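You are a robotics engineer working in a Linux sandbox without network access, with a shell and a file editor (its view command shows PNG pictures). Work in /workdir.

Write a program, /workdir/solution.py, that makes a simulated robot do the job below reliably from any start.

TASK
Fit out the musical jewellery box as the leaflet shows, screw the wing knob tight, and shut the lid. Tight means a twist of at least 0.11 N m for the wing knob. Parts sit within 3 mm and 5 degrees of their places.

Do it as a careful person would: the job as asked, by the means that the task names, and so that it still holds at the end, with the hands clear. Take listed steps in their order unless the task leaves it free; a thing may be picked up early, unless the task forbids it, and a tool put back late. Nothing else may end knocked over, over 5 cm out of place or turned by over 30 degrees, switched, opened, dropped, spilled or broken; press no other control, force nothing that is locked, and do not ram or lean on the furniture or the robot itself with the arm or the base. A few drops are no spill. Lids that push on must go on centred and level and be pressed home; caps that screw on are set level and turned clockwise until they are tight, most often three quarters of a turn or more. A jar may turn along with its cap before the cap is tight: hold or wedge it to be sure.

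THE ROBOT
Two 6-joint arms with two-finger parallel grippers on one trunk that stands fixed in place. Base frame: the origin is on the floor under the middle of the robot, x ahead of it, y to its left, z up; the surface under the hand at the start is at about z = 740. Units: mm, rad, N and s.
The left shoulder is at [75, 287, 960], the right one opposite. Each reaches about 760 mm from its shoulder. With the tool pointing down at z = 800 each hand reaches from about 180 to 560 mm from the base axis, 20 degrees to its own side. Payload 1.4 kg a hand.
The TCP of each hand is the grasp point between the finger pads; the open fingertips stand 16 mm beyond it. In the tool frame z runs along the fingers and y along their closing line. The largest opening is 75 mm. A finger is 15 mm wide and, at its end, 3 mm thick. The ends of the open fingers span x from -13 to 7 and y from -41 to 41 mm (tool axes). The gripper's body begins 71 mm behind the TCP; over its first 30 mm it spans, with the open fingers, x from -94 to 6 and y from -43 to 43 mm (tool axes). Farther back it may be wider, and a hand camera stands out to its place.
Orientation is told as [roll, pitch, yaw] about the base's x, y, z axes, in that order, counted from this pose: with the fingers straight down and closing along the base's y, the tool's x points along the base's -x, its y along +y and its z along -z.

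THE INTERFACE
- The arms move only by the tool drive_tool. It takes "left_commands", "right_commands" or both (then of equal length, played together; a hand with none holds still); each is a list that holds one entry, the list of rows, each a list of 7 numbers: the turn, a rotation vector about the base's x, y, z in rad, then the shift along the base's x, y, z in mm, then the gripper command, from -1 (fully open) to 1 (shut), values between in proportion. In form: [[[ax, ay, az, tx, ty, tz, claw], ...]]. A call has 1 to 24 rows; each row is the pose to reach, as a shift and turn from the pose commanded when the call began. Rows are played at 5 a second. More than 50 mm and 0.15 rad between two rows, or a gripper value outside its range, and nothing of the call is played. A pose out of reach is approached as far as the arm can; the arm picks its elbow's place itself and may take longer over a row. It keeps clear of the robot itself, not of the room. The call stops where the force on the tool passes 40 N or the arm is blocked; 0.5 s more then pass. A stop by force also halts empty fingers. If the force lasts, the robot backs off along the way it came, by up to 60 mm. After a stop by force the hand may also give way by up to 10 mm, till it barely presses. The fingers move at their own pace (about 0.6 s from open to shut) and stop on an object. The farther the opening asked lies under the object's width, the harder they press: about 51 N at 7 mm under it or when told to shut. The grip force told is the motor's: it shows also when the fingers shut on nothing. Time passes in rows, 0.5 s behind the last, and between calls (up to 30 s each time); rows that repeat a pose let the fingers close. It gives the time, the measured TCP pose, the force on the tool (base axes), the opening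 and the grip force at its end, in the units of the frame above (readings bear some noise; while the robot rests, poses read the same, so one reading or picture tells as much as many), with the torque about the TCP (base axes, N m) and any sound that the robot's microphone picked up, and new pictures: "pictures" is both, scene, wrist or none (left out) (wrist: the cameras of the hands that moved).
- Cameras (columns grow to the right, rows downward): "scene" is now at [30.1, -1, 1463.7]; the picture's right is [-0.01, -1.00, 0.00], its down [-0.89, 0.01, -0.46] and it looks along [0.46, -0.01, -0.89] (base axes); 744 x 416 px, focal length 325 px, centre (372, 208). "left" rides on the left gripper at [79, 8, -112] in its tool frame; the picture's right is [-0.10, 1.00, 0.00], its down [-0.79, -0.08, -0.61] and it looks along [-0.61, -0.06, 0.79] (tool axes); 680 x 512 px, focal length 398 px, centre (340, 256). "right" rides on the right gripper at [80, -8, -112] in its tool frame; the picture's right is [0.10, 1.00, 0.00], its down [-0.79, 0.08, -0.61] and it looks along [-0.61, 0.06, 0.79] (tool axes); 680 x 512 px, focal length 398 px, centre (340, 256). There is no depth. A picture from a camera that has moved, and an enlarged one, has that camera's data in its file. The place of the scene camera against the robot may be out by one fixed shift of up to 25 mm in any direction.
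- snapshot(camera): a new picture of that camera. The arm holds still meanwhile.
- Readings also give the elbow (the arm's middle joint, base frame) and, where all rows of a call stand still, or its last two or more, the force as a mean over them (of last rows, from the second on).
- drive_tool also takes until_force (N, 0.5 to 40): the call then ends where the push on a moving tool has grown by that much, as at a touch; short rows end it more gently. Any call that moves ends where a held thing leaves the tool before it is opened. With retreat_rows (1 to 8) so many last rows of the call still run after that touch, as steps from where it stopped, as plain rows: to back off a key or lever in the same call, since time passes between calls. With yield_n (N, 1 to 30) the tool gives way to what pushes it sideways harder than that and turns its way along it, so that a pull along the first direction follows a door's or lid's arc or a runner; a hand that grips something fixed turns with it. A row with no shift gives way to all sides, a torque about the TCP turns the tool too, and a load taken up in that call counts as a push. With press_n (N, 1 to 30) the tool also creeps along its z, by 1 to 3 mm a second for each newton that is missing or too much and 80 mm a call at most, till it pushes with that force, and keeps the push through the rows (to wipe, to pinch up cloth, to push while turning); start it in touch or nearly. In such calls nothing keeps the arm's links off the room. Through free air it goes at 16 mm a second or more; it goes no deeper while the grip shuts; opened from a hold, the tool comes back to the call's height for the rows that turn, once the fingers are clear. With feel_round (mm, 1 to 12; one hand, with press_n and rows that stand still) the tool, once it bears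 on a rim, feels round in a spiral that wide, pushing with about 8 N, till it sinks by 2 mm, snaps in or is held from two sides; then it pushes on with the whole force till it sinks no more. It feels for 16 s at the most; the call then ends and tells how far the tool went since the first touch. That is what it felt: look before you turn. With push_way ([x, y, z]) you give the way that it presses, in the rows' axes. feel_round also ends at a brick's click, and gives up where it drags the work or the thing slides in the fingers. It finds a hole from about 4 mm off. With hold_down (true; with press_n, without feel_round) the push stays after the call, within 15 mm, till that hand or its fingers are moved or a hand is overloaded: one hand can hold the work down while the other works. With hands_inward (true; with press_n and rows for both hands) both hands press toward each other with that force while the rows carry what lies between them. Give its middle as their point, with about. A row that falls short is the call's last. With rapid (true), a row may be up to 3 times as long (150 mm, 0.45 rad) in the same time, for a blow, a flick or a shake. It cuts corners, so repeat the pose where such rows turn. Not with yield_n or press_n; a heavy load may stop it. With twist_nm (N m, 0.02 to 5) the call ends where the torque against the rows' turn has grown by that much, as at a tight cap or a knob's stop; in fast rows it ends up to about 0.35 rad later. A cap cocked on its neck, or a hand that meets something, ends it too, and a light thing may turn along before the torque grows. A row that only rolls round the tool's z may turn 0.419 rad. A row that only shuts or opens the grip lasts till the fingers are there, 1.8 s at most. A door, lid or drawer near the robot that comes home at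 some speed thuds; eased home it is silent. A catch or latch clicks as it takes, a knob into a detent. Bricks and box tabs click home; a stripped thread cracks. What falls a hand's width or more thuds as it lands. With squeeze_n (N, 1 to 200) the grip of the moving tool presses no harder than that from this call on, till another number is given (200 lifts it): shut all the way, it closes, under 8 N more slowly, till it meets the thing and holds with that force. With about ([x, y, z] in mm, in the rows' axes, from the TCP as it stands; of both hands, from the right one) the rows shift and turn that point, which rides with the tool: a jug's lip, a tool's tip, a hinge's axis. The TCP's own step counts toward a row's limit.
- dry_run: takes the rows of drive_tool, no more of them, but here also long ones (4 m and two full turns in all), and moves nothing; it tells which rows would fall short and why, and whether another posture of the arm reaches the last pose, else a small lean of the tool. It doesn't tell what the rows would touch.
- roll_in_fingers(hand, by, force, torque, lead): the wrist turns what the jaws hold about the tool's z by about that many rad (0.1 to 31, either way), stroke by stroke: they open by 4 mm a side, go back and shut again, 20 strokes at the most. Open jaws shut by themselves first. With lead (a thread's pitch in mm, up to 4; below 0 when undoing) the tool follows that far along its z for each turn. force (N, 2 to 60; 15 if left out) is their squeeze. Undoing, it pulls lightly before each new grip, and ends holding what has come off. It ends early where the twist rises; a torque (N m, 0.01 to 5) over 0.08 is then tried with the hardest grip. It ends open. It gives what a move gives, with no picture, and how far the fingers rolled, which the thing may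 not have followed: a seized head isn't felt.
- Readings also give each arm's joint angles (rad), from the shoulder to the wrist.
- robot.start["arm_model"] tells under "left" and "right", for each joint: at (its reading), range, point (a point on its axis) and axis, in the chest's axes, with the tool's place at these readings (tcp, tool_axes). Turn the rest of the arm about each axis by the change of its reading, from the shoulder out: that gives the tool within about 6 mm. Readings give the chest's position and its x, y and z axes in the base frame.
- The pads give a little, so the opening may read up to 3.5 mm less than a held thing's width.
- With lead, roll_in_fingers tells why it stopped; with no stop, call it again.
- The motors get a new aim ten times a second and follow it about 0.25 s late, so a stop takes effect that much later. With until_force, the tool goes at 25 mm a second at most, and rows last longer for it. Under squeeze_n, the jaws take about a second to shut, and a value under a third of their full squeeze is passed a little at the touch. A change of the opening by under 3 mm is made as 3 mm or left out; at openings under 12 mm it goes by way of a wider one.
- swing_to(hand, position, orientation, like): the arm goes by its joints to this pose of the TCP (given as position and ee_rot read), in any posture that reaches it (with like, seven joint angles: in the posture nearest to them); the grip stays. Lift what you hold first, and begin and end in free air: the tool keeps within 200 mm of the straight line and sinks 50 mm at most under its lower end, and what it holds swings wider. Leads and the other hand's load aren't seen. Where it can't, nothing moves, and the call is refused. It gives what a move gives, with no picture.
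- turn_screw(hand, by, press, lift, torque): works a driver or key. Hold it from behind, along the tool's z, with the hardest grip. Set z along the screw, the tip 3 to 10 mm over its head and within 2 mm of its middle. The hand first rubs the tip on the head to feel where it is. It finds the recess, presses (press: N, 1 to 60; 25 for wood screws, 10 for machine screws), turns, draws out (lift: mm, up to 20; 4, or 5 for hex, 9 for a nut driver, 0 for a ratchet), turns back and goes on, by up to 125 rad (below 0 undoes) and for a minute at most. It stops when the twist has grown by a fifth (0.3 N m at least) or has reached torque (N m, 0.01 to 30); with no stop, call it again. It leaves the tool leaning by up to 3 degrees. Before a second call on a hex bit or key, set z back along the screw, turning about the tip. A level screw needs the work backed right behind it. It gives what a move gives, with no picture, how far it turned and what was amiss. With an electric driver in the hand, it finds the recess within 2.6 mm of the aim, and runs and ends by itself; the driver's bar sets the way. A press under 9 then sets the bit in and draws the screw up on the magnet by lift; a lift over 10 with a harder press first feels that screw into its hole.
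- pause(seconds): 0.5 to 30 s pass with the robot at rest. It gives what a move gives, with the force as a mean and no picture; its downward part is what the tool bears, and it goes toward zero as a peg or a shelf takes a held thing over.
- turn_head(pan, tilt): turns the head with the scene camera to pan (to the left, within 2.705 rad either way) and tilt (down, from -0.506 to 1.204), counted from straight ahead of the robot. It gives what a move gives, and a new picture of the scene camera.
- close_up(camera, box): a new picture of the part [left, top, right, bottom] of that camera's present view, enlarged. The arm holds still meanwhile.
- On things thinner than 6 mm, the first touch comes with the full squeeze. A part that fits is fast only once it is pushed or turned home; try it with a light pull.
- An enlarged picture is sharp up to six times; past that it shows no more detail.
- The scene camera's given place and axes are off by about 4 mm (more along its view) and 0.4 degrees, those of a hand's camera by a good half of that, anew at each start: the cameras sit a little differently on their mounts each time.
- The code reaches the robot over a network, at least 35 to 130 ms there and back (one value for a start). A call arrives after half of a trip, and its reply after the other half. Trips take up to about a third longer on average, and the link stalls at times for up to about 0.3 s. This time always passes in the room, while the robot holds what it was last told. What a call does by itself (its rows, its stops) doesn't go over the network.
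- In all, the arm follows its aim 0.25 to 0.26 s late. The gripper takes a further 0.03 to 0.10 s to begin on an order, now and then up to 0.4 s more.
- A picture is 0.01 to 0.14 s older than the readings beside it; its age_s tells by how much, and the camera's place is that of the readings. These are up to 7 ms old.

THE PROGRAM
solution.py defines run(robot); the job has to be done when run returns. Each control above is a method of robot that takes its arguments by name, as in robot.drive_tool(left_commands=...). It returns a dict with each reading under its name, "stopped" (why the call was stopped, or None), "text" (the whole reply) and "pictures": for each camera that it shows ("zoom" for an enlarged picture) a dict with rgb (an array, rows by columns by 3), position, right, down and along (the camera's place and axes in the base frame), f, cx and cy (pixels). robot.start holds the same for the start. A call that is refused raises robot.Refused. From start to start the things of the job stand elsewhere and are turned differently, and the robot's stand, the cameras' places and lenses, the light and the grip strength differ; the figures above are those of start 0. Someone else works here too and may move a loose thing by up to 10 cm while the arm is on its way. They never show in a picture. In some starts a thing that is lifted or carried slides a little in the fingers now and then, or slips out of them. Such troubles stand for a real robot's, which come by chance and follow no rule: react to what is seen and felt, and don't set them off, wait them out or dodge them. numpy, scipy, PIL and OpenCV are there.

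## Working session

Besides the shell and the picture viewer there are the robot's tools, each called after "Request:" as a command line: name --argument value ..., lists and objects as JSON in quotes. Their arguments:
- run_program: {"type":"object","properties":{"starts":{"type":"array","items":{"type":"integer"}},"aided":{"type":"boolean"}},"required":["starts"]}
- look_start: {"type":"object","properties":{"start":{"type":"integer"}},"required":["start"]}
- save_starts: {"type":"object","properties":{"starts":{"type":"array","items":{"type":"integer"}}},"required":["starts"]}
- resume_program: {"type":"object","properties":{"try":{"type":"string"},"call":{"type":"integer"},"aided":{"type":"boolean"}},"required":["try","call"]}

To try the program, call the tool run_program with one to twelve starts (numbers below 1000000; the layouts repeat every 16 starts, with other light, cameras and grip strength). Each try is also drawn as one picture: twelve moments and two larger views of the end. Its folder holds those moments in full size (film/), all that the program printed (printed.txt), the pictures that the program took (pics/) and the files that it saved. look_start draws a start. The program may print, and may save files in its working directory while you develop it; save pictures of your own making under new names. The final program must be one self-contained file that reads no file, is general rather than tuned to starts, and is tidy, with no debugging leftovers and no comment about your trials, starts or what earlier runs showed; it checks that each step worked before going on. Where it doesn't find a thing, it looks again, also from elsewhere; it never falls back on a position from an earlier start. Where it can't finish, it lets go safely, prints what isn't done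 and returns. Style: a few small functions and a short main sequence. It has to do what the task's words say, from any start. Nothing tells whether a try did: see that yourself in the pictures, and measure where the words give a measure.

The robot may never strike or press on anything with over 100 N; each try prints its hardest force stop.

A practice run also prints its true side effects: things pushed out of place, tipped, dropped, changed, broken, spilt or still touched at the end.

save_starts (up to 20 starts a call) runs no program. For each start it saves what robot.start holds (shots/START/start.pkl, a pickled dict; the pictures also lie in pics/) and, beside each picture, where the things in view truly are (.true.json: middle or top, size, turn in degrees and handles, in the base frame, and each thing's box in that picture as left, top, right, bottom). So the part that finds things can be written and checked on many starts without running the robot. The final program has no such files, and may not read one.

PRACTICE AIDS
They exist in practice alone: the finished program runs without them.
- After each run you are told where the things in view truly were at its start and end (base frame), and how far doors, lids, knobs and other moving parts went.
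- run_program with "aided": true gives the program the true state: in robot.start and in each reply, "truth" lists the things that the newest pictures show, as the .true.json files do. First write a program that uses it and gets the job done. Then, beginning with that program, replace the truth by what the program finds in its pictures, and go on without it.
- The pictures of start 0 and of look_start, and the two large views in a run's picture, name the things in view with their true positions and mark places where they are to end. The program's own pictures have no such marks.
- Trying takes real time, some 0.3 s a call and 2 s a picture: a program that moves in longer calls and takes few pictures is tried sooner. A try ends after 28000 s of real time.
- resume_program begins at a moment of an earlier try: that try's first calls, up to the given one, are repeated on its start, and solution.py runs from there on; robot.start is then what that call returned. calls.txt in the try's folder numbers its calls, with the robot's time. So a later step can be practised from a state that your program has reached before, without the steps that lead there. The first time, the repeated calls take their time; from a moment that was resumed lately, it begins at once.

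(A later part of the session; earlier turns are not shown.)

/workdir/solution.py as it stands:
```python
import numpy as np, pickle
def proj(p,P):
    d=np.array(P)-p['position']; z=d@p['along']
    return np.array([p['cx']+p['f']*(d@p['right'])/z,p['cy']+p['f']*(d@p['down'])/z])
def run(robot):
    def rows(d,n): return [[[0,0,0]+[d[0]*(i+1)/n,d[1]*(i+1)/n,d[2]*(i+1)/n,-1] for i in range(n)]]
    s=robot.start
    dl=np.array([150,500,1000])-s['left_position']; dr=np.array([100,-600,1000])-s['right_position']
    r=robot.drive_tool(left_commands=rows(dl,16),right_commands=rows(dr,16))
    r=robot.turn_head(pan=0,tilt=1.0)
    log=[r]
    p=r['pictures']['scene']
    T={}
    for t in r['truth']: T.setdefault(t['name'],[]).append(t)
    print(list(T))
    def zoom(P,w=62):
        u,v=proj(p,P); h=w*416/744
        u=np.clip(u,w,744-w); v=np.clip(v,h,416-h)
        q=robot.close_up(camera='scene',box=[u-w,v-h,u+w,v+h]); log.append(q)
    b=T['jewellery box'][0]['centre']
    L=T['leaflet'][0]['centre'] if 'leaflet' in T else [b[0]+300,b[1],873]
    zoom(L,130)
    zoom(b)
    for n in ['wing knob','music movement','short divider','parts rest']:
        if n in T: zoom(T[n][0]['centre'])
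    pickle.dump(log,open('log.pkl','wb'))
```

Request:
run_program --starts '[8,9,10,11,12,13,14,15]' --aided true

```text
start 8: the program ran to its end; ended at 5 s after 8 calls; force stops 0; side effects: none; picture: runs/005_start8/film.png
truly, at the start (base frame, mm): jewellery box middle [273.0, -66.0, 757.0], turned -70.0 degrees; long divider middle [348.0, 232.0, 761.0], turned -7.0 degrees; short divider middle [343.0, 187.0, 761.0], turned -7.0 degrees; short divider middle [337.0, 142.0, 761.0], turned -7.0 degrees; music movement middle [205.0, -253.0, 757.0], turned 28.0 degrees; movement cover middle [289.0, 324.0, 756.0], turned 6.0 degrees; ring roll middle [498.0, 77.0, 757.0], turned -176.0 degrees; ring roll middle [431.0, -335.0, 757.0], turned -79.0 degrees; ring roll middle [345.0, -269.0, 757.0], turned -59.0 degrees; watch pillow middle [450.0, -223.0, 757.0], turned -45.0 degrees; watch pillow middle [516.0, -389.0, 757.0], turned 9.0 degrees; earring pad middle [198.0, -435.0, 755.0], turned -61.0 degrees; wing knob middle [197.0, 132.0, 746.0], turned 12.0 degrees; divider rack middle [343.0, 187.0, 748.0], turned -97.0 degrees; jewellery box glass lid middle [399.0, -21.0, 753.0], turned to 180.0 degrees (shut 0.0, open 180.0); parts rest middle [314.0, 326.0, 747.0], turned 6.0 degrees
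truly, at the end (base frame, mm): jewellery box middle [273.0, -66.0, 757.0], turned -70.0 degrees; long divider middle [348.0, 232.0, 761.0], turned -7.0 degrees; short divider middle [343.0, 187.0, 761.0], turned -7.0 degrees; short divider middle [337.0, 142.0, 761.0], turned -7.0 degrees; music movement middle [205.0, -253.0, 757.0], turned 28.0 degrees; movement cover middle [289.0, 324.0, 756.0], turned 6.0 degrees; ring roll middle [498.0, 77.0, 757.0], turned -176.0 degrees; ring roll middle [431.0, -335.0, 757.0], turned -79.0 degrees; ring roll middle [345.0, -269.0, 757.0], turned -59.0 degrees; watch pillow middle [450.0, -223.0, 757.0], turned -45.0 degrees; watch pillow middle [516.0, -389.0, 757.0], turned 9.0 degrees; earring pad middle [198.0, -435.0, 755.0], turned -61.0 degrees; wing knob middle [197.0, 132.0, 746.0], turned 12.0 degrees; card drawer middle [288.0, 504.0, 755.0], turned -87.0 degrees; card drawer middle [288.0, 615.0, 755.0], turned -94.0 degrees; parts rest middle [314.0, 326.0, 747.0], turned 6.0 degrees
truly, parts that move: jewellery box glass lid turns from 0 (shut) to 180 (open) degrees: 180 at the start, 180 to 180 on the way, 180 at the end
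['jewellery box', 'long divider', 'short divider', 'music movement', 'movement cover', 'ring roll', 'watch pillow', 'earring pad', 'wing knob', 'card drawer', 'parts rest']

start 9: the program ran to its end; ended at 6 s after 7 calls; force stops 0; side effects: none; picture: runs/005_start9/film.png
truly, at the start (base frame, mm): jewellery box middle [402.0, -138.0, 757.0], turned -87.0 degrees; long divider middle [436.0, 115.0, 761.0], turned -8.0 degrees; short divider middle [429.0, 70.0, 761.0], turned -8.0 degrees; short divider middle [423.0, 26.0, 761.0], turned -8.0 degrees; music movement middle [486.0, -312.0, 757.0], turned -30.0 degrees; movement cover middle [368.0, 257.0, 756.0], turned -21.0 degrees; ring roll middle [201.0, -333.0, 757.0], turned -124.0 degrees; ring roll middle [252.0, -196.0, 757.0], turned -133.0 degrees; ring roll middle [598.0, -456.0, 757.0], turned 160.0 degrees; watch pillow middle [420.0, -424.0, 757.0], turned -152.0 degrees; watch pillow middle [285.0, -492.0, 757.0], turned 51.0 degrees; earring pad middle [486.0, -519.0, 755.0], turned 17.0 degrees; wing knob middle [505.0, 180.0, 746.0], turned -67.0 degrees; divider rack middle [429.0, 70.0, 748.0], turned -98.0 degrees; parts rest middle [391.0, 248.0, 747.0], turned -21.0 degrees; jewellery box glass lid middle [536.0, -130.0, 753.0], turned to 180.0 degrees (shut 0.0, open 180.0)
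truly, at the end (base frame, mm): jewellery box middle [402.0, -138.0, 757.0], turned -87.0 degrees; long divider middle [436.0, 115.0, 761.0], turned -8.0 degrees; short divider middle [429.0, 70.0, 761.0], turned -8.0 degrees; short divider middle [423.0, 26.0, 761.0], turned -8.0 degrees; music movement middle [486.0, -312.0, 757.0], turned -30.0 degrees; movement cover middle [368.0, 257.0, 756.0], turned -21.0 degrees; ring roll middle [201.0, -333.0, 757.0], turned -124.0 degrees; ring roll middle [252.0, -196.0, 757.0], turned -133.0 degrees; ring roll middle [598.0, -456.0, 757.0], turned 160.0 degrees; watch pillow middle [420.0, -424.0, 757.0], turned -152.0 degrees; watch pillow middle [285.0, -492.0, 757.0], turned 51.0 degrees; earring pad middle [486.0, -519.0, 755.0], turned 17.0 degrees; wing knob middle [505.0, 180.0, 746.0], turned -67.0 degrees; card drawer middle [338.0, 515.0, 755.0], turned -94.0 degrees; card drawer middle [338.0, 404.0, 755.0], turned -87.0 degrees; ring pad middle [470.0, 515.0, 751.0], turned -93.0 degrees
truly, parts that move: jewellery box glass lid turns from 0 (shut) to 180 (open) degrees: 180 at the start, 180 to 180 on the way, 180 at the end
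['jewellery box', 'long divider', 'short divider', 'music movement', 'movement cover', 'ring roll', 'watch pillow', 'earring pad', 'wing knob', 'card drawer', 'ring pad']

start 10: the program ran to its end; ended at 6 s after 7 calls; force stops 0; side effects: none; picture: runs/005_start10/film.png
truly, at the start (base frame, mm): jewellery box middle [316.0, -39.0, 757.0], turned -101.0 degrees; long divider middle [285.0, 227.0, 761.0], turned -1.0 degrees; short divider middle [284.0, 182.0, 761.0], turned -1.0 degrees; short divider middle [284.0, 137.0, 761.0], turned -1.0 degrees; music movement middle [226.0, -424.0, 757.0], turned 99.0 degrees; movement cover middle [409.0, 320.0, 756.0], turned 7.0 degrees; ring roll middle [609.0, -361.0, 757.0], turned 96.0 degrees; ring roll middle [320.0, -242.0, 757.0], turned -105.0 degrees; ring roll middle [298.0, -312.0, 757.0], turned 92.0 degrees; watch pillow middle [455.0, -255.0, 757.0], turned -102.0 degrees; watch pillow middle [474.0, -364.0, 757.0], turned -90.0 degrees; earring pad middle [320.0, -434.0, 755.0], turned -94.0 degrees; wing knob middle [229.0, 392.0, 746.0], turned 61.0 degrees; divider rack middle [284.0, 182.0, 748.0], turned -91.0 degrees; jewellery box glass lid middle [448.0, -65.0, 753.0], turned to 180.0 degrees (shut 0.0, open 180.0); parts rest middle [434.0, 323.0, 747.0], turned 7.0 degrees
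truly, at the end (base frame, mm): jewellery box middle [316.0, -39.0, 757.0], turned -101.0 degrees; long divider middle [285.0, 227.0, 761.0], turned -1.0 degrees; short divider middle [284.0, 182.0, 761.0], turned -1.0 degrees; short divider middle [284.0, 137.0, 761.0], turned -1.0 degrees; music movement middle [226.0, -424.0, 757.0], turned 99.0 degrees; movement cover middle [409.0, 320.0, 756.0], turned 7.0 degrees; ring roll middle [609.0, -361.0, 757.0], turned 96.0 degrees; ring roll middle [320.0, -242.0, 757.0], turned -105.0 degrees; ring roll middle [298.0, -312.0, 757.0], turned 92.0 degrees; watch pillow middle [455.0, -255.0, 757.0], turned -102.0 degrees; watch pillow middle [474.0, -364.0, 757.0], turned -90.0 degrees; earring pad middle [320.0, -434.0, 755.0], turned -94.0 degrees; wing knob middle [229.0, 392.0, 746.0], turned 61.0 degrees; card drawer middle [288.0, 504.0, 755.0], turned -87.0 degrees; card drawer middle [288.0, 615.0, 755.0], turned -94.0 degrees; brooch pad middle [420.0, 505.0, 751.0], turned -87.0 degrees
truly, parts that move: jewellery box glass lid turns from 0 (shut) to 180 (open) degrees: 180 at the start, 180 to 180 on the way, 180 at the end
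['jewellery box', 'long divider', 'short divider', 'music movement', 'movement cover', 'ring roll', 'watch pillow', 'earring pad', 'wing knob', 'card drawer', 'brooch pad']

start 11: the program ran to its end; ended at 5 s after 7 calls; force stops 0; side effects: none; picture: runs/005_start11/film.png
truly, at the start (base frame, mm): jewellery box middle [503.0, -44.0, 757.0], turned -96.0 degrees; long divider middle [566.0, 255.0, 761.0], turned -9.0 degrees; short divider middle [558.0, 211.0, 761.0], turned -9.0 degrees; short divider middle [551.0, 166.0, 761.0], turned -9.0 degrees; music movement middle [321.0, -312.0, 757.0], turned -119.0 degrees; movement cover middle [528.0, 367.0, 756.0], turned -25.0 degrees; ring roll middle [376.0, -22.0, 757.0], turned 168.0 degrees; ring roll middle [626.0, -320.0, 757.0], turned -52.0 degrees; watch pillow middle [466.0, -262.0, 757.0], turned 168.0 degrees; watch pillow middle [320.0, -189.0, 757.0], turned -109.0 degrees; earring pad middle [488.0, -351.0, 755.0], turned 26.0 degrees; wing knob middle [335.0, 162.0, 746.0], turned -39.0 degrees; card drawer middle [438.0, 554.0, 755.0], turned -87.0 degrees; card drawer middle [438.0, 665.0, 755.0], turned -94.0 degrees; parts rest middle [551.0, 357.0, 747.0], turned -25.0 degrees; brooch pad middle [570.0, 555.0, 751.0], turned -87.0 degrees
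truly, at the end (base frame, mm): jewellery box middle [503.0, -44.0, 757.0], turned -96.0 degrees; long divider middle [566.0, 255.0, 761.0], turned -9.0 degrees; short divider middle [558.0, 211.0, 761.0], turned -9.0 degrees; short divider middle [551.0, 166.0, 761.0], turned -9.0 degrees; music movement middle [321.0, -312.0, 757.0], turned -119.0 degrees; movement cover middle [528.0, 367.0, 756.0], turned -25.0 degrees; ring roll middle [376.0, -22.0, 757.0], turned 168.0 degrees; ring roll middle [594.0, -259.0, 757.0], turned 117.0 degrees; ring roll middle [626.0, -320.0, 757.0], turned -52.0 degrees; watch pillow middle [466.0, -262.0, 757.0], turned 168.0 degrees; watch pillow middle [320.0, -189.0, 757.0], turned -109.0 degrees; earring pad middle [488.0, -351.0, 755.0], turned 26.0 degrees; wing knob middle [335.0, 162.0, 746.0], turned -39.0 degrees; card drawer middle [438.0, 554.0, 755.0], turned -87.0 degrees; card drawer middle [438.0, 665.0, 755.0], turned -94.0 degrees
['jewellery box', 'long divider', 'short divider', 'music movement', 'movement cover', 'ring roll', 'watch pillow', 'earring pad', 'wing knob', 'card drawer']

start 12: the program ran to its end; ended at 5 s after 7 calls; force stops 0; side effects: none; picture: runs/005_start12/film.png
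truly, at the start (base frame, mm): jewellery box middle [467.0, -139.0, 757.0], turned -92.0 degrees; long divider middle [463.0, 117.0, 761.0], turned 14.0 degrees; short divider middle [474.0, 73.0, 761.0], turned 14.0 degrees; short divider middle [485.0, 29.0, 761.0], turned 14.0 degrees; music movement middle [321.0, -269.0, 757.0], turned -96.0 degrees; movement cover middle [389.0, 207.0, 756.0], turned 16.0 degrees; ring roll middle [498.0, -335.0, 757.0], turned -169.0 degrees; ring roll middle [450.0, -343.0, 757.0], turned 164.0 degrees; ring roll middle [486.0, -561.0, 757.0], turned -78.0 degrees; watch pillow middle [593.0, -336.0, 757.0], turned -16.0 degrees; watch pillow middle [308.0, -406.0, 757.0], turned -128.0 degrees; earring pad middle [513.0, -429.0, 755.0], turned -147.0 degrees; wing knob middle [564.0, 293.0, 746.0], turned 170.0 degrees; parts rest middle [413.0, 214.0, 747.0], turned 16.0 degrees; divider rack middle [474.0, 73.0, 748.0], turned -76.0 degrees; card drawer middle [388.0, 404.0, 755.0], turned -87.0 degrees
truly, at the end (base frame, mm): jewellery box middle [467.0, -139.0, 757.0], turned -92.0 degrees; long divider middle [463.0, 117.0, 761.0], turned 14.0 degrees; short divider middle [474.0, 73.0, 761.0], turned 14.0 degrees; short divider middle [485.0, 29.0, 761.0], turned 14.0 degrees; music movement middle [321.0, -269.0, 757.0], turned -96.0 degrees; movement cover middle [389.0, 207.0, 756.0], turned 16.0 degrees; ring roll middle [498.0, -335.0, 757.0], turned -169.0 degrees; ring roll middle [450.0, -343.0, 757.0], turned 164.0 degrees; ring roll middle [486.0, -561.0, 757.0], turned -78.0 degrees; watch pillow middle [593.0, -336.0, 757.0], turned -16.0 degrees; watch pillow middle [308.0, -406.0, 757.0], turned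 -128.0 degrees; earring pad middle [513.0, -429.0, 755.0], turned -147.0 degrees; wing knob middle [564.0, 293.0, 746.0], turned 170.0 degrees; card drawer middle [388.0, 515.0, 755.0], turned -94.0 degrees; card drawer middle [388.0, 404.0, 755.0], turned -87.0 degrees; ring pad middle [520.0, 515.0, 751.0], turned -93.0 degrees
['jewellery box', 'long divider', 'short divider', 'music movement', 'movement cover', 'ring roll', 'watch pillow', 'earring pad', 'wing knob', 'card drawer', 'ring pad']

start 13: the program ran to its end; ended at 5 s after 7 calls; force stops 0; side effects: none; picture: runs/005_start13/film.png
truly, at the start (base frame, mm): jewellery box middle [300.0, -145.0, 757.0], turned -90.0 degrees; long divider middle [292.0, 110.0, 761.0], turned 10.0 degrees; short divider middle [300.0, 66.0, 761.0], turned 10.0 degrees; short divider middle [308.0, 22.0, 761.0], turned 10.0 degrees; music movement middle [216.0, -541.0, 757.0], turned 65.0 degrees; movement cover middle [316.0, 247.0, 756.0], turned 5.0 degrees; ring roll middle [452.0, -344.0, 757.0], turned -64.0 degrees; ring roll middle [336.0, -351.0, 757.0], turned -5.0 degrees; ring roll middle [347.0, -455.0, 757.0], turned 105.0 degrees; watch pillow middle [201.0, -346.0, 757.0], turned 70.0 degrees; watch pillow middle [441.0, -466.0, 757.0], turned -73.0 degrees; earring pad middle [566.0, -395.0, 755.0], turned 4.0 degrees; wing knob middle [470.0, 222.0, 746.0], turned -11.0 degrees; divider rack middle [300.0, 66.0, 748.0], turned -80.0 degrees; parts rest middle [341.0, 249.0, 747.0], turned 5.0 degrees; jewellery box glass lid middle [435.0, -144.0, 753.0], turned to 180.0 degrees (shut 0.0, open 180.0)
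truly, at the end (base frame, mm): jewellery box middle [300.0, -145.0, 757.0], turned -90.0 degrees; long divider middle [292.0, 110.0, 761.0], turned 10.0 degrees; short divider middle [300.0, 66.0, 761.0], turned 10.0 degrees; short divider middle [308.0, 22.0, 761.0], turned 10.0 degrees; music movement middle [216.0, -541.0, 757.0], turned 65.0 degrees; movement cover middle [316.0, 247.0, 756.0], turned 5.0 degrees; ring roll middle [452.0, -344.0, 757.0], turned -64.0 degrees; ring roll middle [336.0, -351.0, 757.0], turned -5.0 degrees; ring roll middle [347.0, -455.0, 757.0], turned 105.0 degrees; watch pillow middle [201.0, -346.0, 757.0], turned 70.0 degrees; watch pillow middle [441.0, -466.0, 757.0], turned -73.0 degrees; earring pad middle [566.0, -395.0, 755.0], turned 4.0 degrees; wing knob middle [470.0, 222.0, 746.0], turned -11.0 degrees; card drawer middle [288.0, 515.0, 755.0], turned -94.0 degrees; card drawer middle [288.0, 404.0, 755.0], turned -87.0 degrees; ring pad middle [420.0, 515.0, 751.0], turned -93.0 degrees
truly, parts that move: jewellery box glass lid turns from 0 (shut) to 180 (open) degrees: 180 at the start, 180 to 180 on the way, 180 at the end
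['jewellery box', 'long divider', 'short divider', 'music movement', 'movement cover', 'ring roll', 'watch pillow', 'earring pad', 'wing knob', 'card drawer', 'ring pad']

start 14: the program ran to its end; ended at 6 s after 7 calls; force stops 0; side effects: none; picture: runs/005_start14/film.png
truly, at the start (base frame, mm): jewellery box middle [459.0, -91.0, 757.0], turned -80.0 degrees; long divider middle [428.0, 180.0, 761.0], turned 7.0 degrees; short divider middle [434.0, 135.0, 761.0], turned 7.0 degrees; short divider middle [439.0, 91.0, 761.0], turned 7.0 degrees; music movement middle [312.0, -295.0, 757.0], turned 110.0 degrees; movement cover middle [441.0, 261.0, 756.0], turned 8.0 degrees; ring roll middle [316.0, -33.0, 757.0], turned 114.0 degrees; ring roll middle [613.0, -287.0, 757.0], turned -134.0 degrees; ring roll middle [495.0, -375.0, 757.0], turned -121.0 degrees; watch pillow middle [395.0, -451.0, 757.0], turned -98.0 degrees; watch pillow middle [416.0, -359.0, 757.0], turned -14.0 degrees; earring pad middle [680.0, -381.0, 755.0], turned 6.0 degrees; wing knob middle [292.0, 269.0, 746.0], turned -67.0 degrees; divider rack middle [434.0, 135.0, 748.0], turned -83.0 degrees; parts rest middle [466.0, 265.0, 747.0], turned 8.0 degrees; jewellery box glass lid middle [592.0, -68.0, 753.0], turned to 180.0 degrees (shut 0.0, open 180.0)
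truly, at the end (base frame, mm): jewellery box middle [459.0, -91.0, 757.0], turned -80.0 degrees; long divider middle [428.0, 180.0, 761.0], turned 7.0 degrees; short divider middle [434.0, 135.0, 761.0], turned 7.0 degrees; short divider middle [439.0, 91.0, 761.0], turned 7.0 degrees; music movement middle [312.0, -295.0, 757.0], turned 110.0 degrees; movement cover middle [441.0, 261.0, 756.0], turned 8.0 degrees; ring roll middle [316.0, -33.0, 757.0], turned 114.0 degrees; ring roll middle [613.0, -287.0, 757.0], turned -134.0 degrees; ring roll middle [495.0, -375.0, 757.0], turned -121.0 degrees; watch pillow middle [395.0, -451.0, 757.0], turned -98.0 degrees; watch pillow middle [416.0, -359.0, 757.0], turned -14.0 degrees; earring pad middle [680.0, -381.0, 755.0], turned 6.0 degrees; wing knob middle [292.0, 269.0, 746.0], turned -67.0 degrees; card drawer middle [388.0, 454.0, 755.0], turned -87.0 degrees; card drawer middle [388.0, 565.0, 755.0], turned -94.0 degrees; brooch pad middle [520.0, 455.0, 751.0], turned -87.0 degrees
truly, parts that move: jewellery box glass lid turns from 0 (shut) to 180 (open) degrees: 180 at the start, 180 to 180 on the way, 180 at the end
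['jewellery box', 'long divider', 'short divider', 'music movement', 'movement cover', 'ring roll', 'watch pillow', 'earring pad', 'wing knob', 'card drawer', 'brooch pad']

start 15: the program ran to its end; ended at 5 s after 7 calls; force stops 0; side effects: none; picture: runs/005_start15/film.png
truly, at the start (base frame, mm): jewellery box middle [514.0, -84.0, 757.0], turned -91.0 degrees; long divider middle [472.0, 171.0, 761.0], turned 13.0 degrees; short divider middle [482.0, 127.0, 761.0], turned 13.0 degrees; short divider middle [491.0, 83.0, 761.0], turned 13.0 degrees; music movement middle [542.0, -379.0, 757.0], turned 46.0 degrees; movement cover middle [498.0, 258.0, 756.0], turned -2.0 degrees; ring roll middle [626.0, -324.0, 757.0], turned -92.0 degrees; ring roll middle [409.0, -130.0, 757.0], turned 176.0 degrees; ring roll middle [599.0, -267.0, 757.0], turned 114.0 degrees; watch pillow middle [305.0, -240.0, 757.0], turned -136.0 degrees; watch pillow middle [708.0, -369.0, 757.0], turned 14.0 degrees; earring pad middle [498.0, -466.0, 755.0], turned -176.0 degrees; wing knob middle [459.0, 352.0, 746.0], turned -170.0 degrees; card drawer middle [438.0, 454.0, 755.0], turned -87.0 degrees; card drawer middle [438.0, 565.0, 755.0], turned -94.0 degrees; brooch pad middle [570.0, 455.0, 751.0], turned -87.0 degrees
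truly, at the end (base frame, mm): jewellery box middle [514.0, -84.0, 757.0], turned -91.0 degrees; long divider middle [472.0, 171.0, 761.0], turned 13.0 degrees; short divider middle [482.0, 127.0, 761.0], turned 13.0 degrees; short divider middle [491.0, 83.0, 761.0], turned 13.0 degrees; music movement middle [542.0, -379.0, 757.0], turned 46.0 degrees; movement cover middle [498.0, 258.0, 756.0], turned -2.0 degrees; ring roll middle [626.0, -324.0, 757.0], turned -92.0 degrees; ring roll middle [409.0, -130.0, 757.0], turned 176.0 degrees; ring roll middle [599.0, -267.0, 757.0], turned 114.0 degrees; watch pillow middle [305.0, -240.0, 757.0], turned -136.0 degrees; watch pillow middle [708.0, -369.0, 757.0], turned 14.0 degrees; earring pad middle [498.0, -466.0, 755.0], turned -176.0 degrees; wing knob middle [459.0, 352.0, 746.0], turned -170.0 degrees; card drawer middle [438.0, 454.0, 755.0], turned -87.0 degrees; card drawer middle [438.0, 565.0, 755.0], turned -94.0 degrees
['jewellery box', 'long divider', 'short divider', 'music movement', 'movement cover', 'ring roll', 'watch pillow', 'earring pad', 'wing knob', 'card drawer']
```

```bash
cd /workdir; ls runs/004_start0 runs/004_start0/pics; mkdir -p d0; for s in $(seq 0 15); do d=$(ls -d runs/00[45]_start$s); cp $(find $d -name log.pkl) d0/log$s.pkl; done; python3 - <<'E'
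import pickle
from PIL import Image
M=Image.new('RGB',(4*400,4*330))
for s in range(16):
    l=pickle.load(open(f'd0/log{s}.pkl','rb'))
    im=Image.fromarray(l[1]['pictures']['zoom']['rgb'])
    M.paste(im.crop((130,0,614,400)).resize((400,330),Image.LANCZOS),((s%4)*400,(s//4)*330))
M.save('/tmp/a.png')
for h in range(2):
  M=Image.new('RGB',(2*744,4*300))
  for s in range(8):
    l=pickle.load(open(f'd0/log{s+8*h}.pkl','rb'))
    im=Image.fromarray(l[0]['pictures']['scene']['rgb'])
    M.paste(im.crop((0,60,744,360)),((s%2)*744,(s//2)*300))
  M.save(f'/tmp/s{h}.png')
E
```

```text
runs/004_start0:
calls.txt
film
film.png
log.pkl
pics
printed.txt
solution.py

runs/004_start0/pics:
000_left.json
000_left.png
000_right.json
000_right.png
000_scene.json
000_scene.png
002_scene.json
002_scene.png
003_zoom.json
003_zoom.png
004_zoom.json
004_zoom.png
005_zoom.json
005_zoom.png
006_zoom.json
006_zoom.png
007_zoom.json
007_zoom.png
008_zoom.json
008_zoom.png
```

View /tmp/a.png

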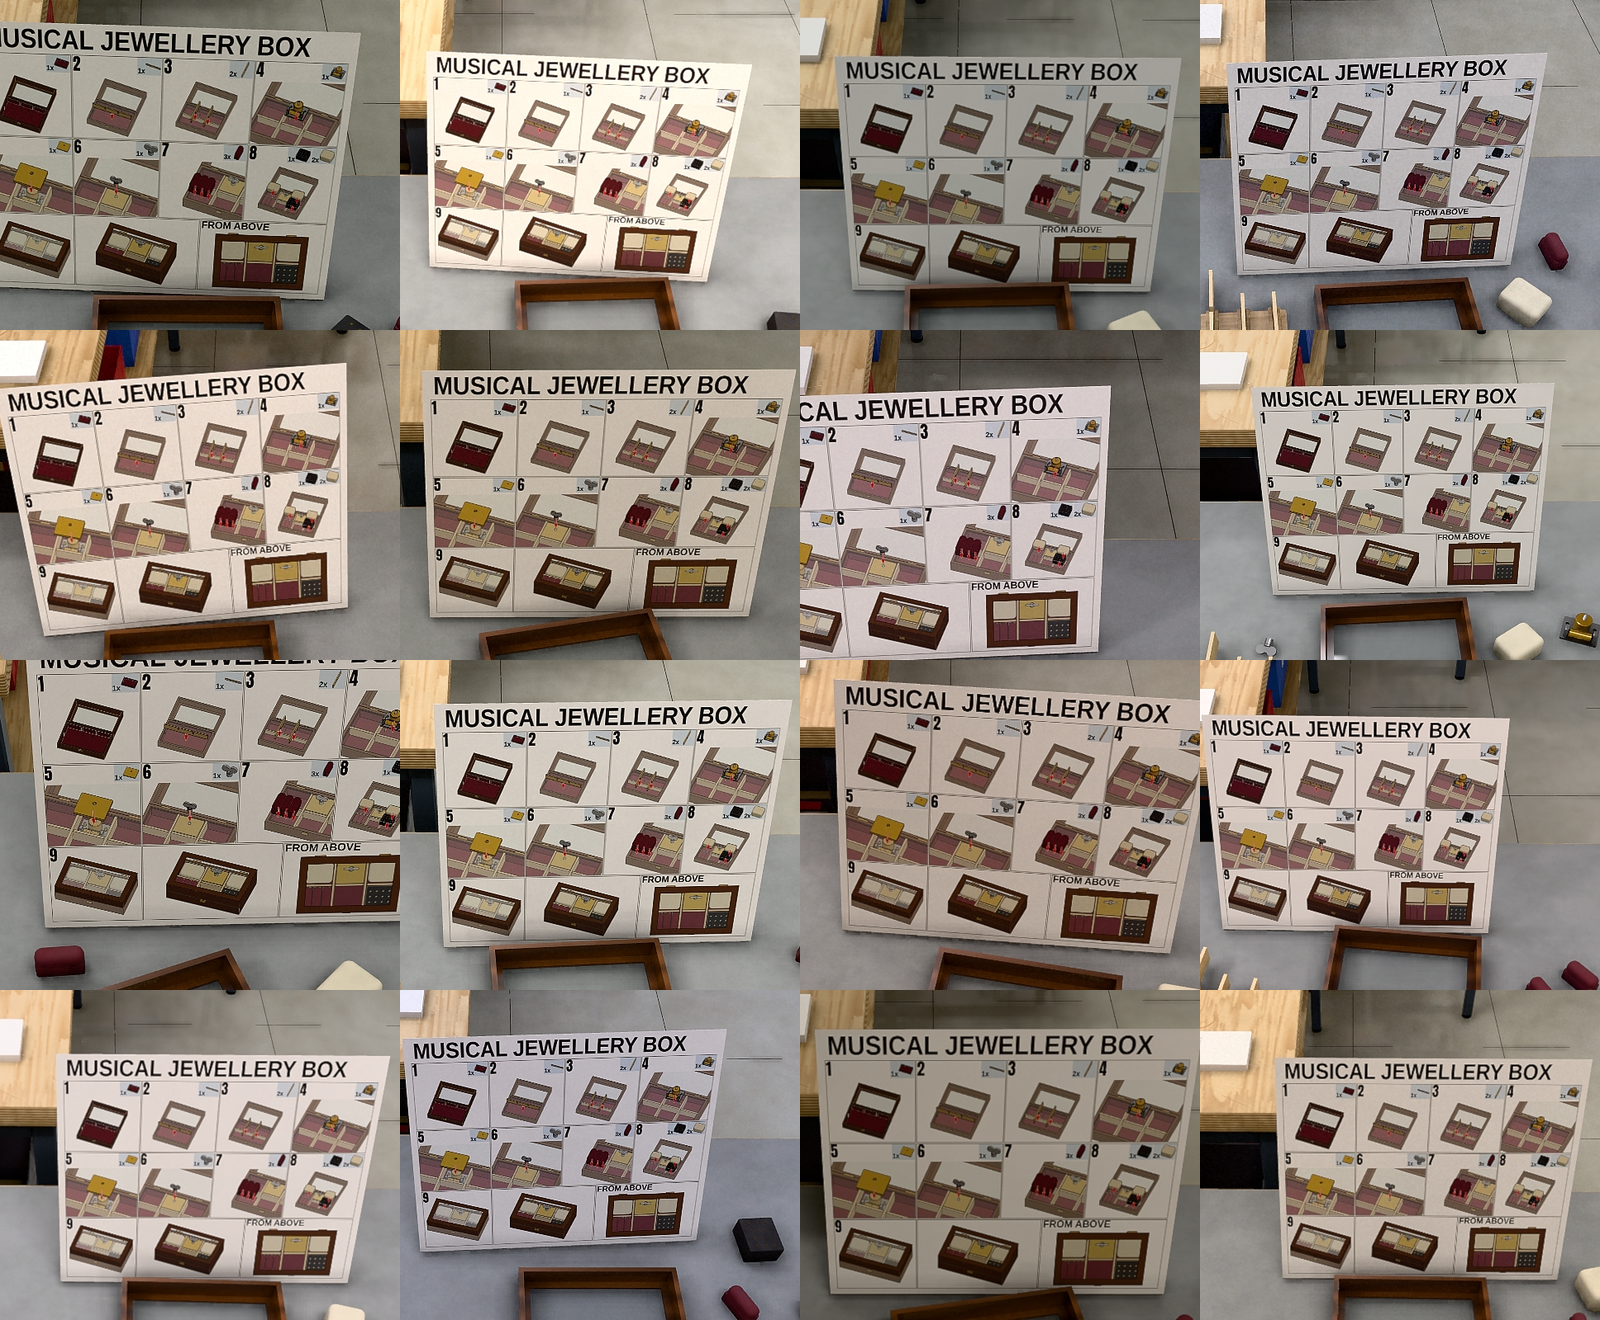

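View /tmp/s0.png

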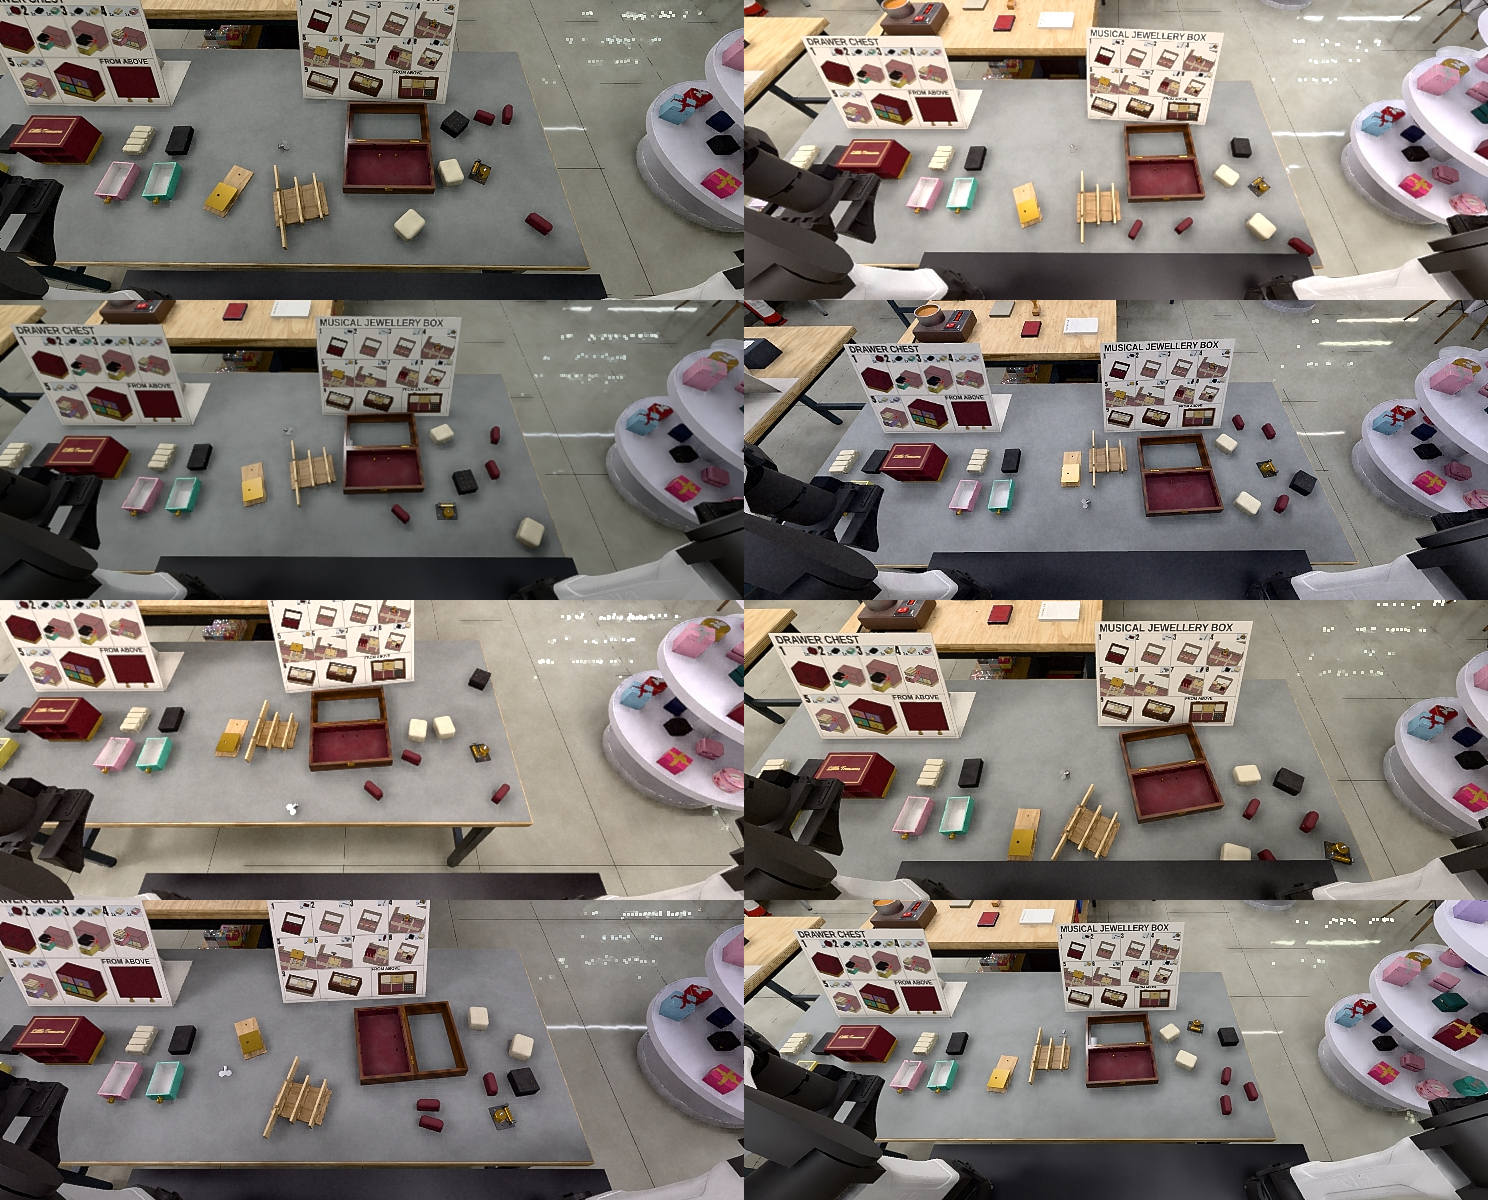

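```bash
cd /workdir; cat > util.py <<'E'
import numpy as np, pickle
from PIL import Image, ImageDraw
def proj(p,P):
    d=np.array(P,float)-p['position']; z=d@p['along']
    return np.stack([p['cx']+p['f']*(d@p['right'])/z,p['cy']+p['f']*(d@p['down'])/z],-1)
def crop(p,P,mm,out=256):
    u,v=proj(p,P); z=(np.array(P)-p['position'])@p['along']; h=mm*p['f']/z/2
    return Image.fromarray(p['rgb']).crop((int(u-h),int(v-h),int(u+h),int(v+h))).resize((out,out),Image.BICUBIC)
def grid(ims,cols,out):
    w=max(i.width for i in ims);h=max(i.height for i in ims)
    M=Image.new('RGB',(w*cols,h*((len(ims)+cols-1)//cols)))
    for k,i in enumerate(ims): M.paste(i,((k%cols)*w,(k//cols)*h))
    M.save(out)
E
python3 - <<'E'
from util import *
K=[];Mv=[]
for s in range(16):
    l=pickle.load(open(f'd0/log{s}.pkl','rb'))
    T={t['name']:t for t in l[0]['truth']}
    K.append(crop(l[3]['pictures']['zoom'],T['wing knob']['centre'],70,190))
    ImageDraw.Draw(K[-1]).text((2,2),f"{s} {T['wing knob']['yaw']}")
    Mv.append(crop(l[4]['pictures']['zoom'],T['music movement']['centre'],100,190))
    ImageDraw.Draw(Mv[-1]).text((2,2),f"{s} {T['music movement']['yaw']}")
    if s<3: print(T['wing knob'],T['music movement'],T['earring pad'])
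    print(s,[(t['name'],t['tilt']) for t in l[0]['truth'] if t.get('tilt')], l[0]['pictures']['scene']['position'],l[0]['pictures']['scene']['f'])
grid(K+Mv,8,'/tmp/a.png')
E
```

```text
{'name': 'wing knob', 'centre': [509.0, 225.0, 746.0], 'size': [31.0, 12.0, 26.0], 'yaw': 23.0, 'tilt': 108, 'foot_top_z': [736.0, 755.0]} {'name': 'music movement', 'centre': [434.0, -292.0, 757.0], 'size': [56.0, 44.0, 35.0], 'yaw': 152.0, 'tilt': 0, 'foot_top_z': [740.0, 775.0]} {'name': 'earring pad', 'centre': [579.0, -244.0, 755.0], 'size': [62.0, 52.0, 30.0], 'yaw': -44.0, 'tilt': 0, 'foot_top_z': [740.0, 770.0]}
0 [('wing knob', 108)] [3.7900e+01 1.0000e-01 1.4707e+03] 324.9
{'name': 'wing knob', 'centre': [515.0, 143.0, 746.0], 'size': [31.0, 12.0, 26.0], 'yaw': -45.0, 'tilt': 108, 'foot_top_z': [736.0, 755.0]} {'name': 'music movement', 'centre': [377.0, -442.0, 757.0], 'size': [56.0, 44.0, 35.0], 'yaw': 125.0, 'tilt': 0, 'foot_top_z': [740.0, 775.0]} {'name': 'earring pad', 'centre': [512.0, -415.0, 755.0], 'size': [62.0, 52.0, 30.0], 'yaw': -5.0, 'tilt': 0, 'foot_top_z': [740.0, 770.0]}
1 [('wing knob', 108)] [ 3.7900e+01 -1.0000e-01  1.4707e+03] 259.4
{'name': 'wing knob', 'centre': [573.0, 260.0, 746.0], 'size': [31.0, 12.0, 26.0], 'yaw': -16.0, 'tilt': 108, 'foot_top_z': [736.0, 755.0]} {'name': 'music movement', 'centre': [305.0, -213.0, 757.0], 'size': [56.0, 44.0, 35.0], 'yaw': 91.0, 'tilt': 0, 'foot_top_z': [740.0, 775.0]} {'name': 'earring pad', 'centre': [388.0, -273.0, 755.0], 'size': [62.0, 52.0, 30.0], 'yaw': -169.0, 'tilt': 0, 'foot_top_z': [740.0, 770.0]}
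2 [('wing knob', 108)] [ 3.8000e+01 -1.0000e-01  1.4708e+03] 285.2
3 [('wing knob', 108)] [ 3.7700e+01 -1.0000e-01  1.4706e+03] 253.1
4 [('wing knob', 108)] [  37.9    0.  1470.7] 308.2
5 [('wing knob', 108)] [ 3.7800e+01 -1.0000e-01  1.4707e+03] 294.7
6 [('wing knob', 108)] [3.7900e+01 1.0000e-01 1.4707e+03] 326.0
7 [('wing knob', 108)] [3.7700e+01 2.0000e-01 1.4705e+03] 254.3
8 [('wing knob', 108)] [  37.7   -0.  1470.6] 344.3
9 [('wing knob', 108)] [ 3.7800e+01 -2.0000e-01  1.4706e+03] 293.4
10 [('wing knob', 108)] [  37.7   -0.  1470.5] 297.2
11 [('wing knob', 108)] [3.7800e+01 1.0000e-01 1.4707e+03] 264.8
12 [('wing knob', 108)] [ 3.7900e+01 -2.0000e-01  1.4708e+03] 279.8
13 [('wing knob', 108)] [ 3.7900e+01 -2.0000e-01  1.4707e+03] 254.2
14 [('wing knob', 108)] [ 3.7900e+01 -2.0000e-01  1.4707e+03] 324.9
15 [('wing knob', 108)] [  37.8    0.  1470.7] 274.9
```

View /tmp/a.png

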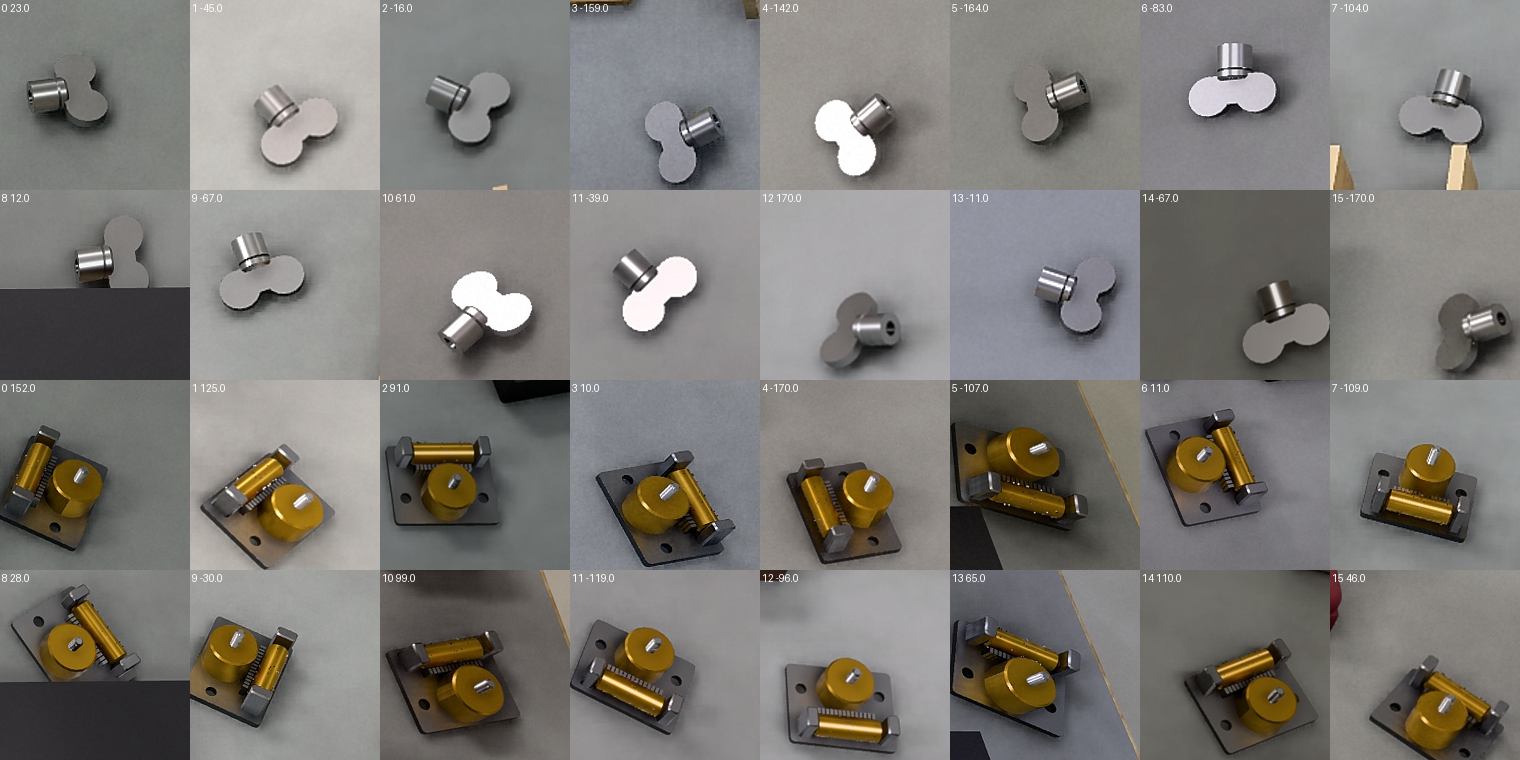

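```bash
cd /workdir; mkdir -p dev; cat > dev/base0.py <<'E'
import numpy as np, pickle
from scipy.spatial.transform import Rotation as Rot
R0=np.diag([-1.,1,-1])
def ori(roll=0,pitch=0,yaw=0): return Rot.from_euler('xyz',[roll,pitch,yaw]).as_matrix()@R0
def oriy(yaw,pitch=0,roll=0): return ori(np.radians(roll),np.radians(pitch),np.radians(yaw))
def proj(p,P):
    d=np.array(P,float)-p['position']; z=d@p['along']
    return np.stack([p['cx']+p['f']*(d@p['right'])/z,p['cy']+p['f']*(d@p['down'])/z],-1)
class Dev:
    def __init__(s,robot):
        s.robot=robot; s.r=robot.start; s.log=[]; s.g={'left':-1,'right':-1}
    def call(s,name,tag=None,**kw):
        r=getattr(s.robot,name)(**kw)
        if 'left_position' in r: s.r=r
        s.log.append(dict(name=name,tag=tag,kw=kw,r=r,state={k:v for k,v in s.r.items() if k!='pictures'})); return r
    def pose(s,h): return np.array(s.r[h+'_position'],float),ori(*s.r[h+'_ee_rot'])
    def rel(s,h,d,w=(0,0,0),g=None,step=35,hold=0,n=None,tag=None,**kw):
        d=np.array(d,float);w=np.array(w,float)
        if g is not None: s.g[h]=g
        n=n or int(max(1,np.ceil(np.linalg.norm(d)/step),np.ceil(np.linalg.norm(w)/0.14)))
        k=int(np.ceil((n+hold)/24)); n=int(np.ceil(n/k))
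        for j in range(k):
            rows=[list(w/k*(i+1)/n)+list(d/k*(i+1)/n)+[s.g[h]] for i in range(n)]
            if j==k-1: rows+= [rows[-1]]*min(hold,24-n)
            r=s.call('drive_tool',tag=tag,**{h+'_commands':[rows]},**kw)
            if r['stopped']: print('stopped',r['stopped']); break
        return r
    def go(s,h,p,R=None,**kw):
        p0,R_=s.pose(h)
        w=Rot.from_matrix(R@R_.T).as_rotvec() if R is not None else (0,0,0)
        return s.rel(h,np.array(p,float)-p0,w,**kw)
    def snap(s,c,tag=None): return s.call('snapshot',tag=tag,camera=c)['pictures'][c]
    def zoom(s,c,box,tag=None): return s.call('close_up',tag=tag,camera=c,box=[float(b) for b in box])['pictures']['zoom']
    def save(s): pickle.dump(s.log,open('log.pkl','wb'))
E
cat > dev/e1.py <<'E'
def run(robot):
    D=Dev(robot)
    try:
        D.go('left',[250,450,1000],oriy(0))
        def shot(h,p,R,tag):
            D.go(h,p,R,hold=3); D.go(h,p,R,hold=3); q=D.snap(h,tag)
            print(tag,np.round(D.pose(h)[0]-p,1),D.r[h+'_ee_rot'],D.r[h+'_contact_force']); return q
        def quad(h,tag):
            for b in ([0,0,360,271],[320,0,680,271],[160,100,520,371]): D.zoom(h,b,tag)
        shot('right',[480,-55,900],oriy(0),'box_hi'); quad('right','box_hi')
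        shot('right',[480,-55,830],oriy(0),'box_lo'); quad('right','box_lo')
        shot('right',[420,-55,860],oriy(0,25),'box_top'); quad('right','box_top')
        shot('right',[440,10,830],oriy(70),'box_side'); quad('right','box_side')
        D.go('right',[440,-100,900],oriy(0))
        shot('right',[445,-292,810],oriy(0),'mov'); D.zoom('right',[230,100,450,266],'mov')
        shot('right',[445,-292,810],oriy(-60),'mov2'); D.zoom('right',[230,100,450,266],'mov2')
        shot('right',[579,-244,810],oriy(-44),'pad')
        shot('right',[604,-331,810],oriy(-26),'roll')
        D.go('right',[400,-400,950],oriy(0))
        for g in (-0.5,0,0.5,0.8,1):
            D.rel('right',[0,0,0],g=g,hold=3); D.snap('right','g%.1f'%g); print(g,D.r['right_finger_gap'],D.r['right_finger_force'])
        shot('left',[344,158,880],oriy(15),'rack'); quad('left','rack')
        shot('left',[344,170,850],oriy(-75),'rack_side'); quad('left','rack_side')
        shot('left',[370,345,820],oriy(-22),'cover'); quad('left','cover')
        shot('left',[378,330,820],oriy(-100),'cover_side'); quad('left','cover_side')
        shot('left',[515,225,800],oriy(0),'knob'); D.zoom('left',[260,130,420,250],'knob')
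        shot('left',[509,220,800],oriy(-67),'knob2'); D.zoom('left',[260,130,420,250],'knob2')
        print(D.r['text'])
    finally: D.save()
E
cat dev/base0.py dev/e1.py > solution.py
```

```text
(no output)
```

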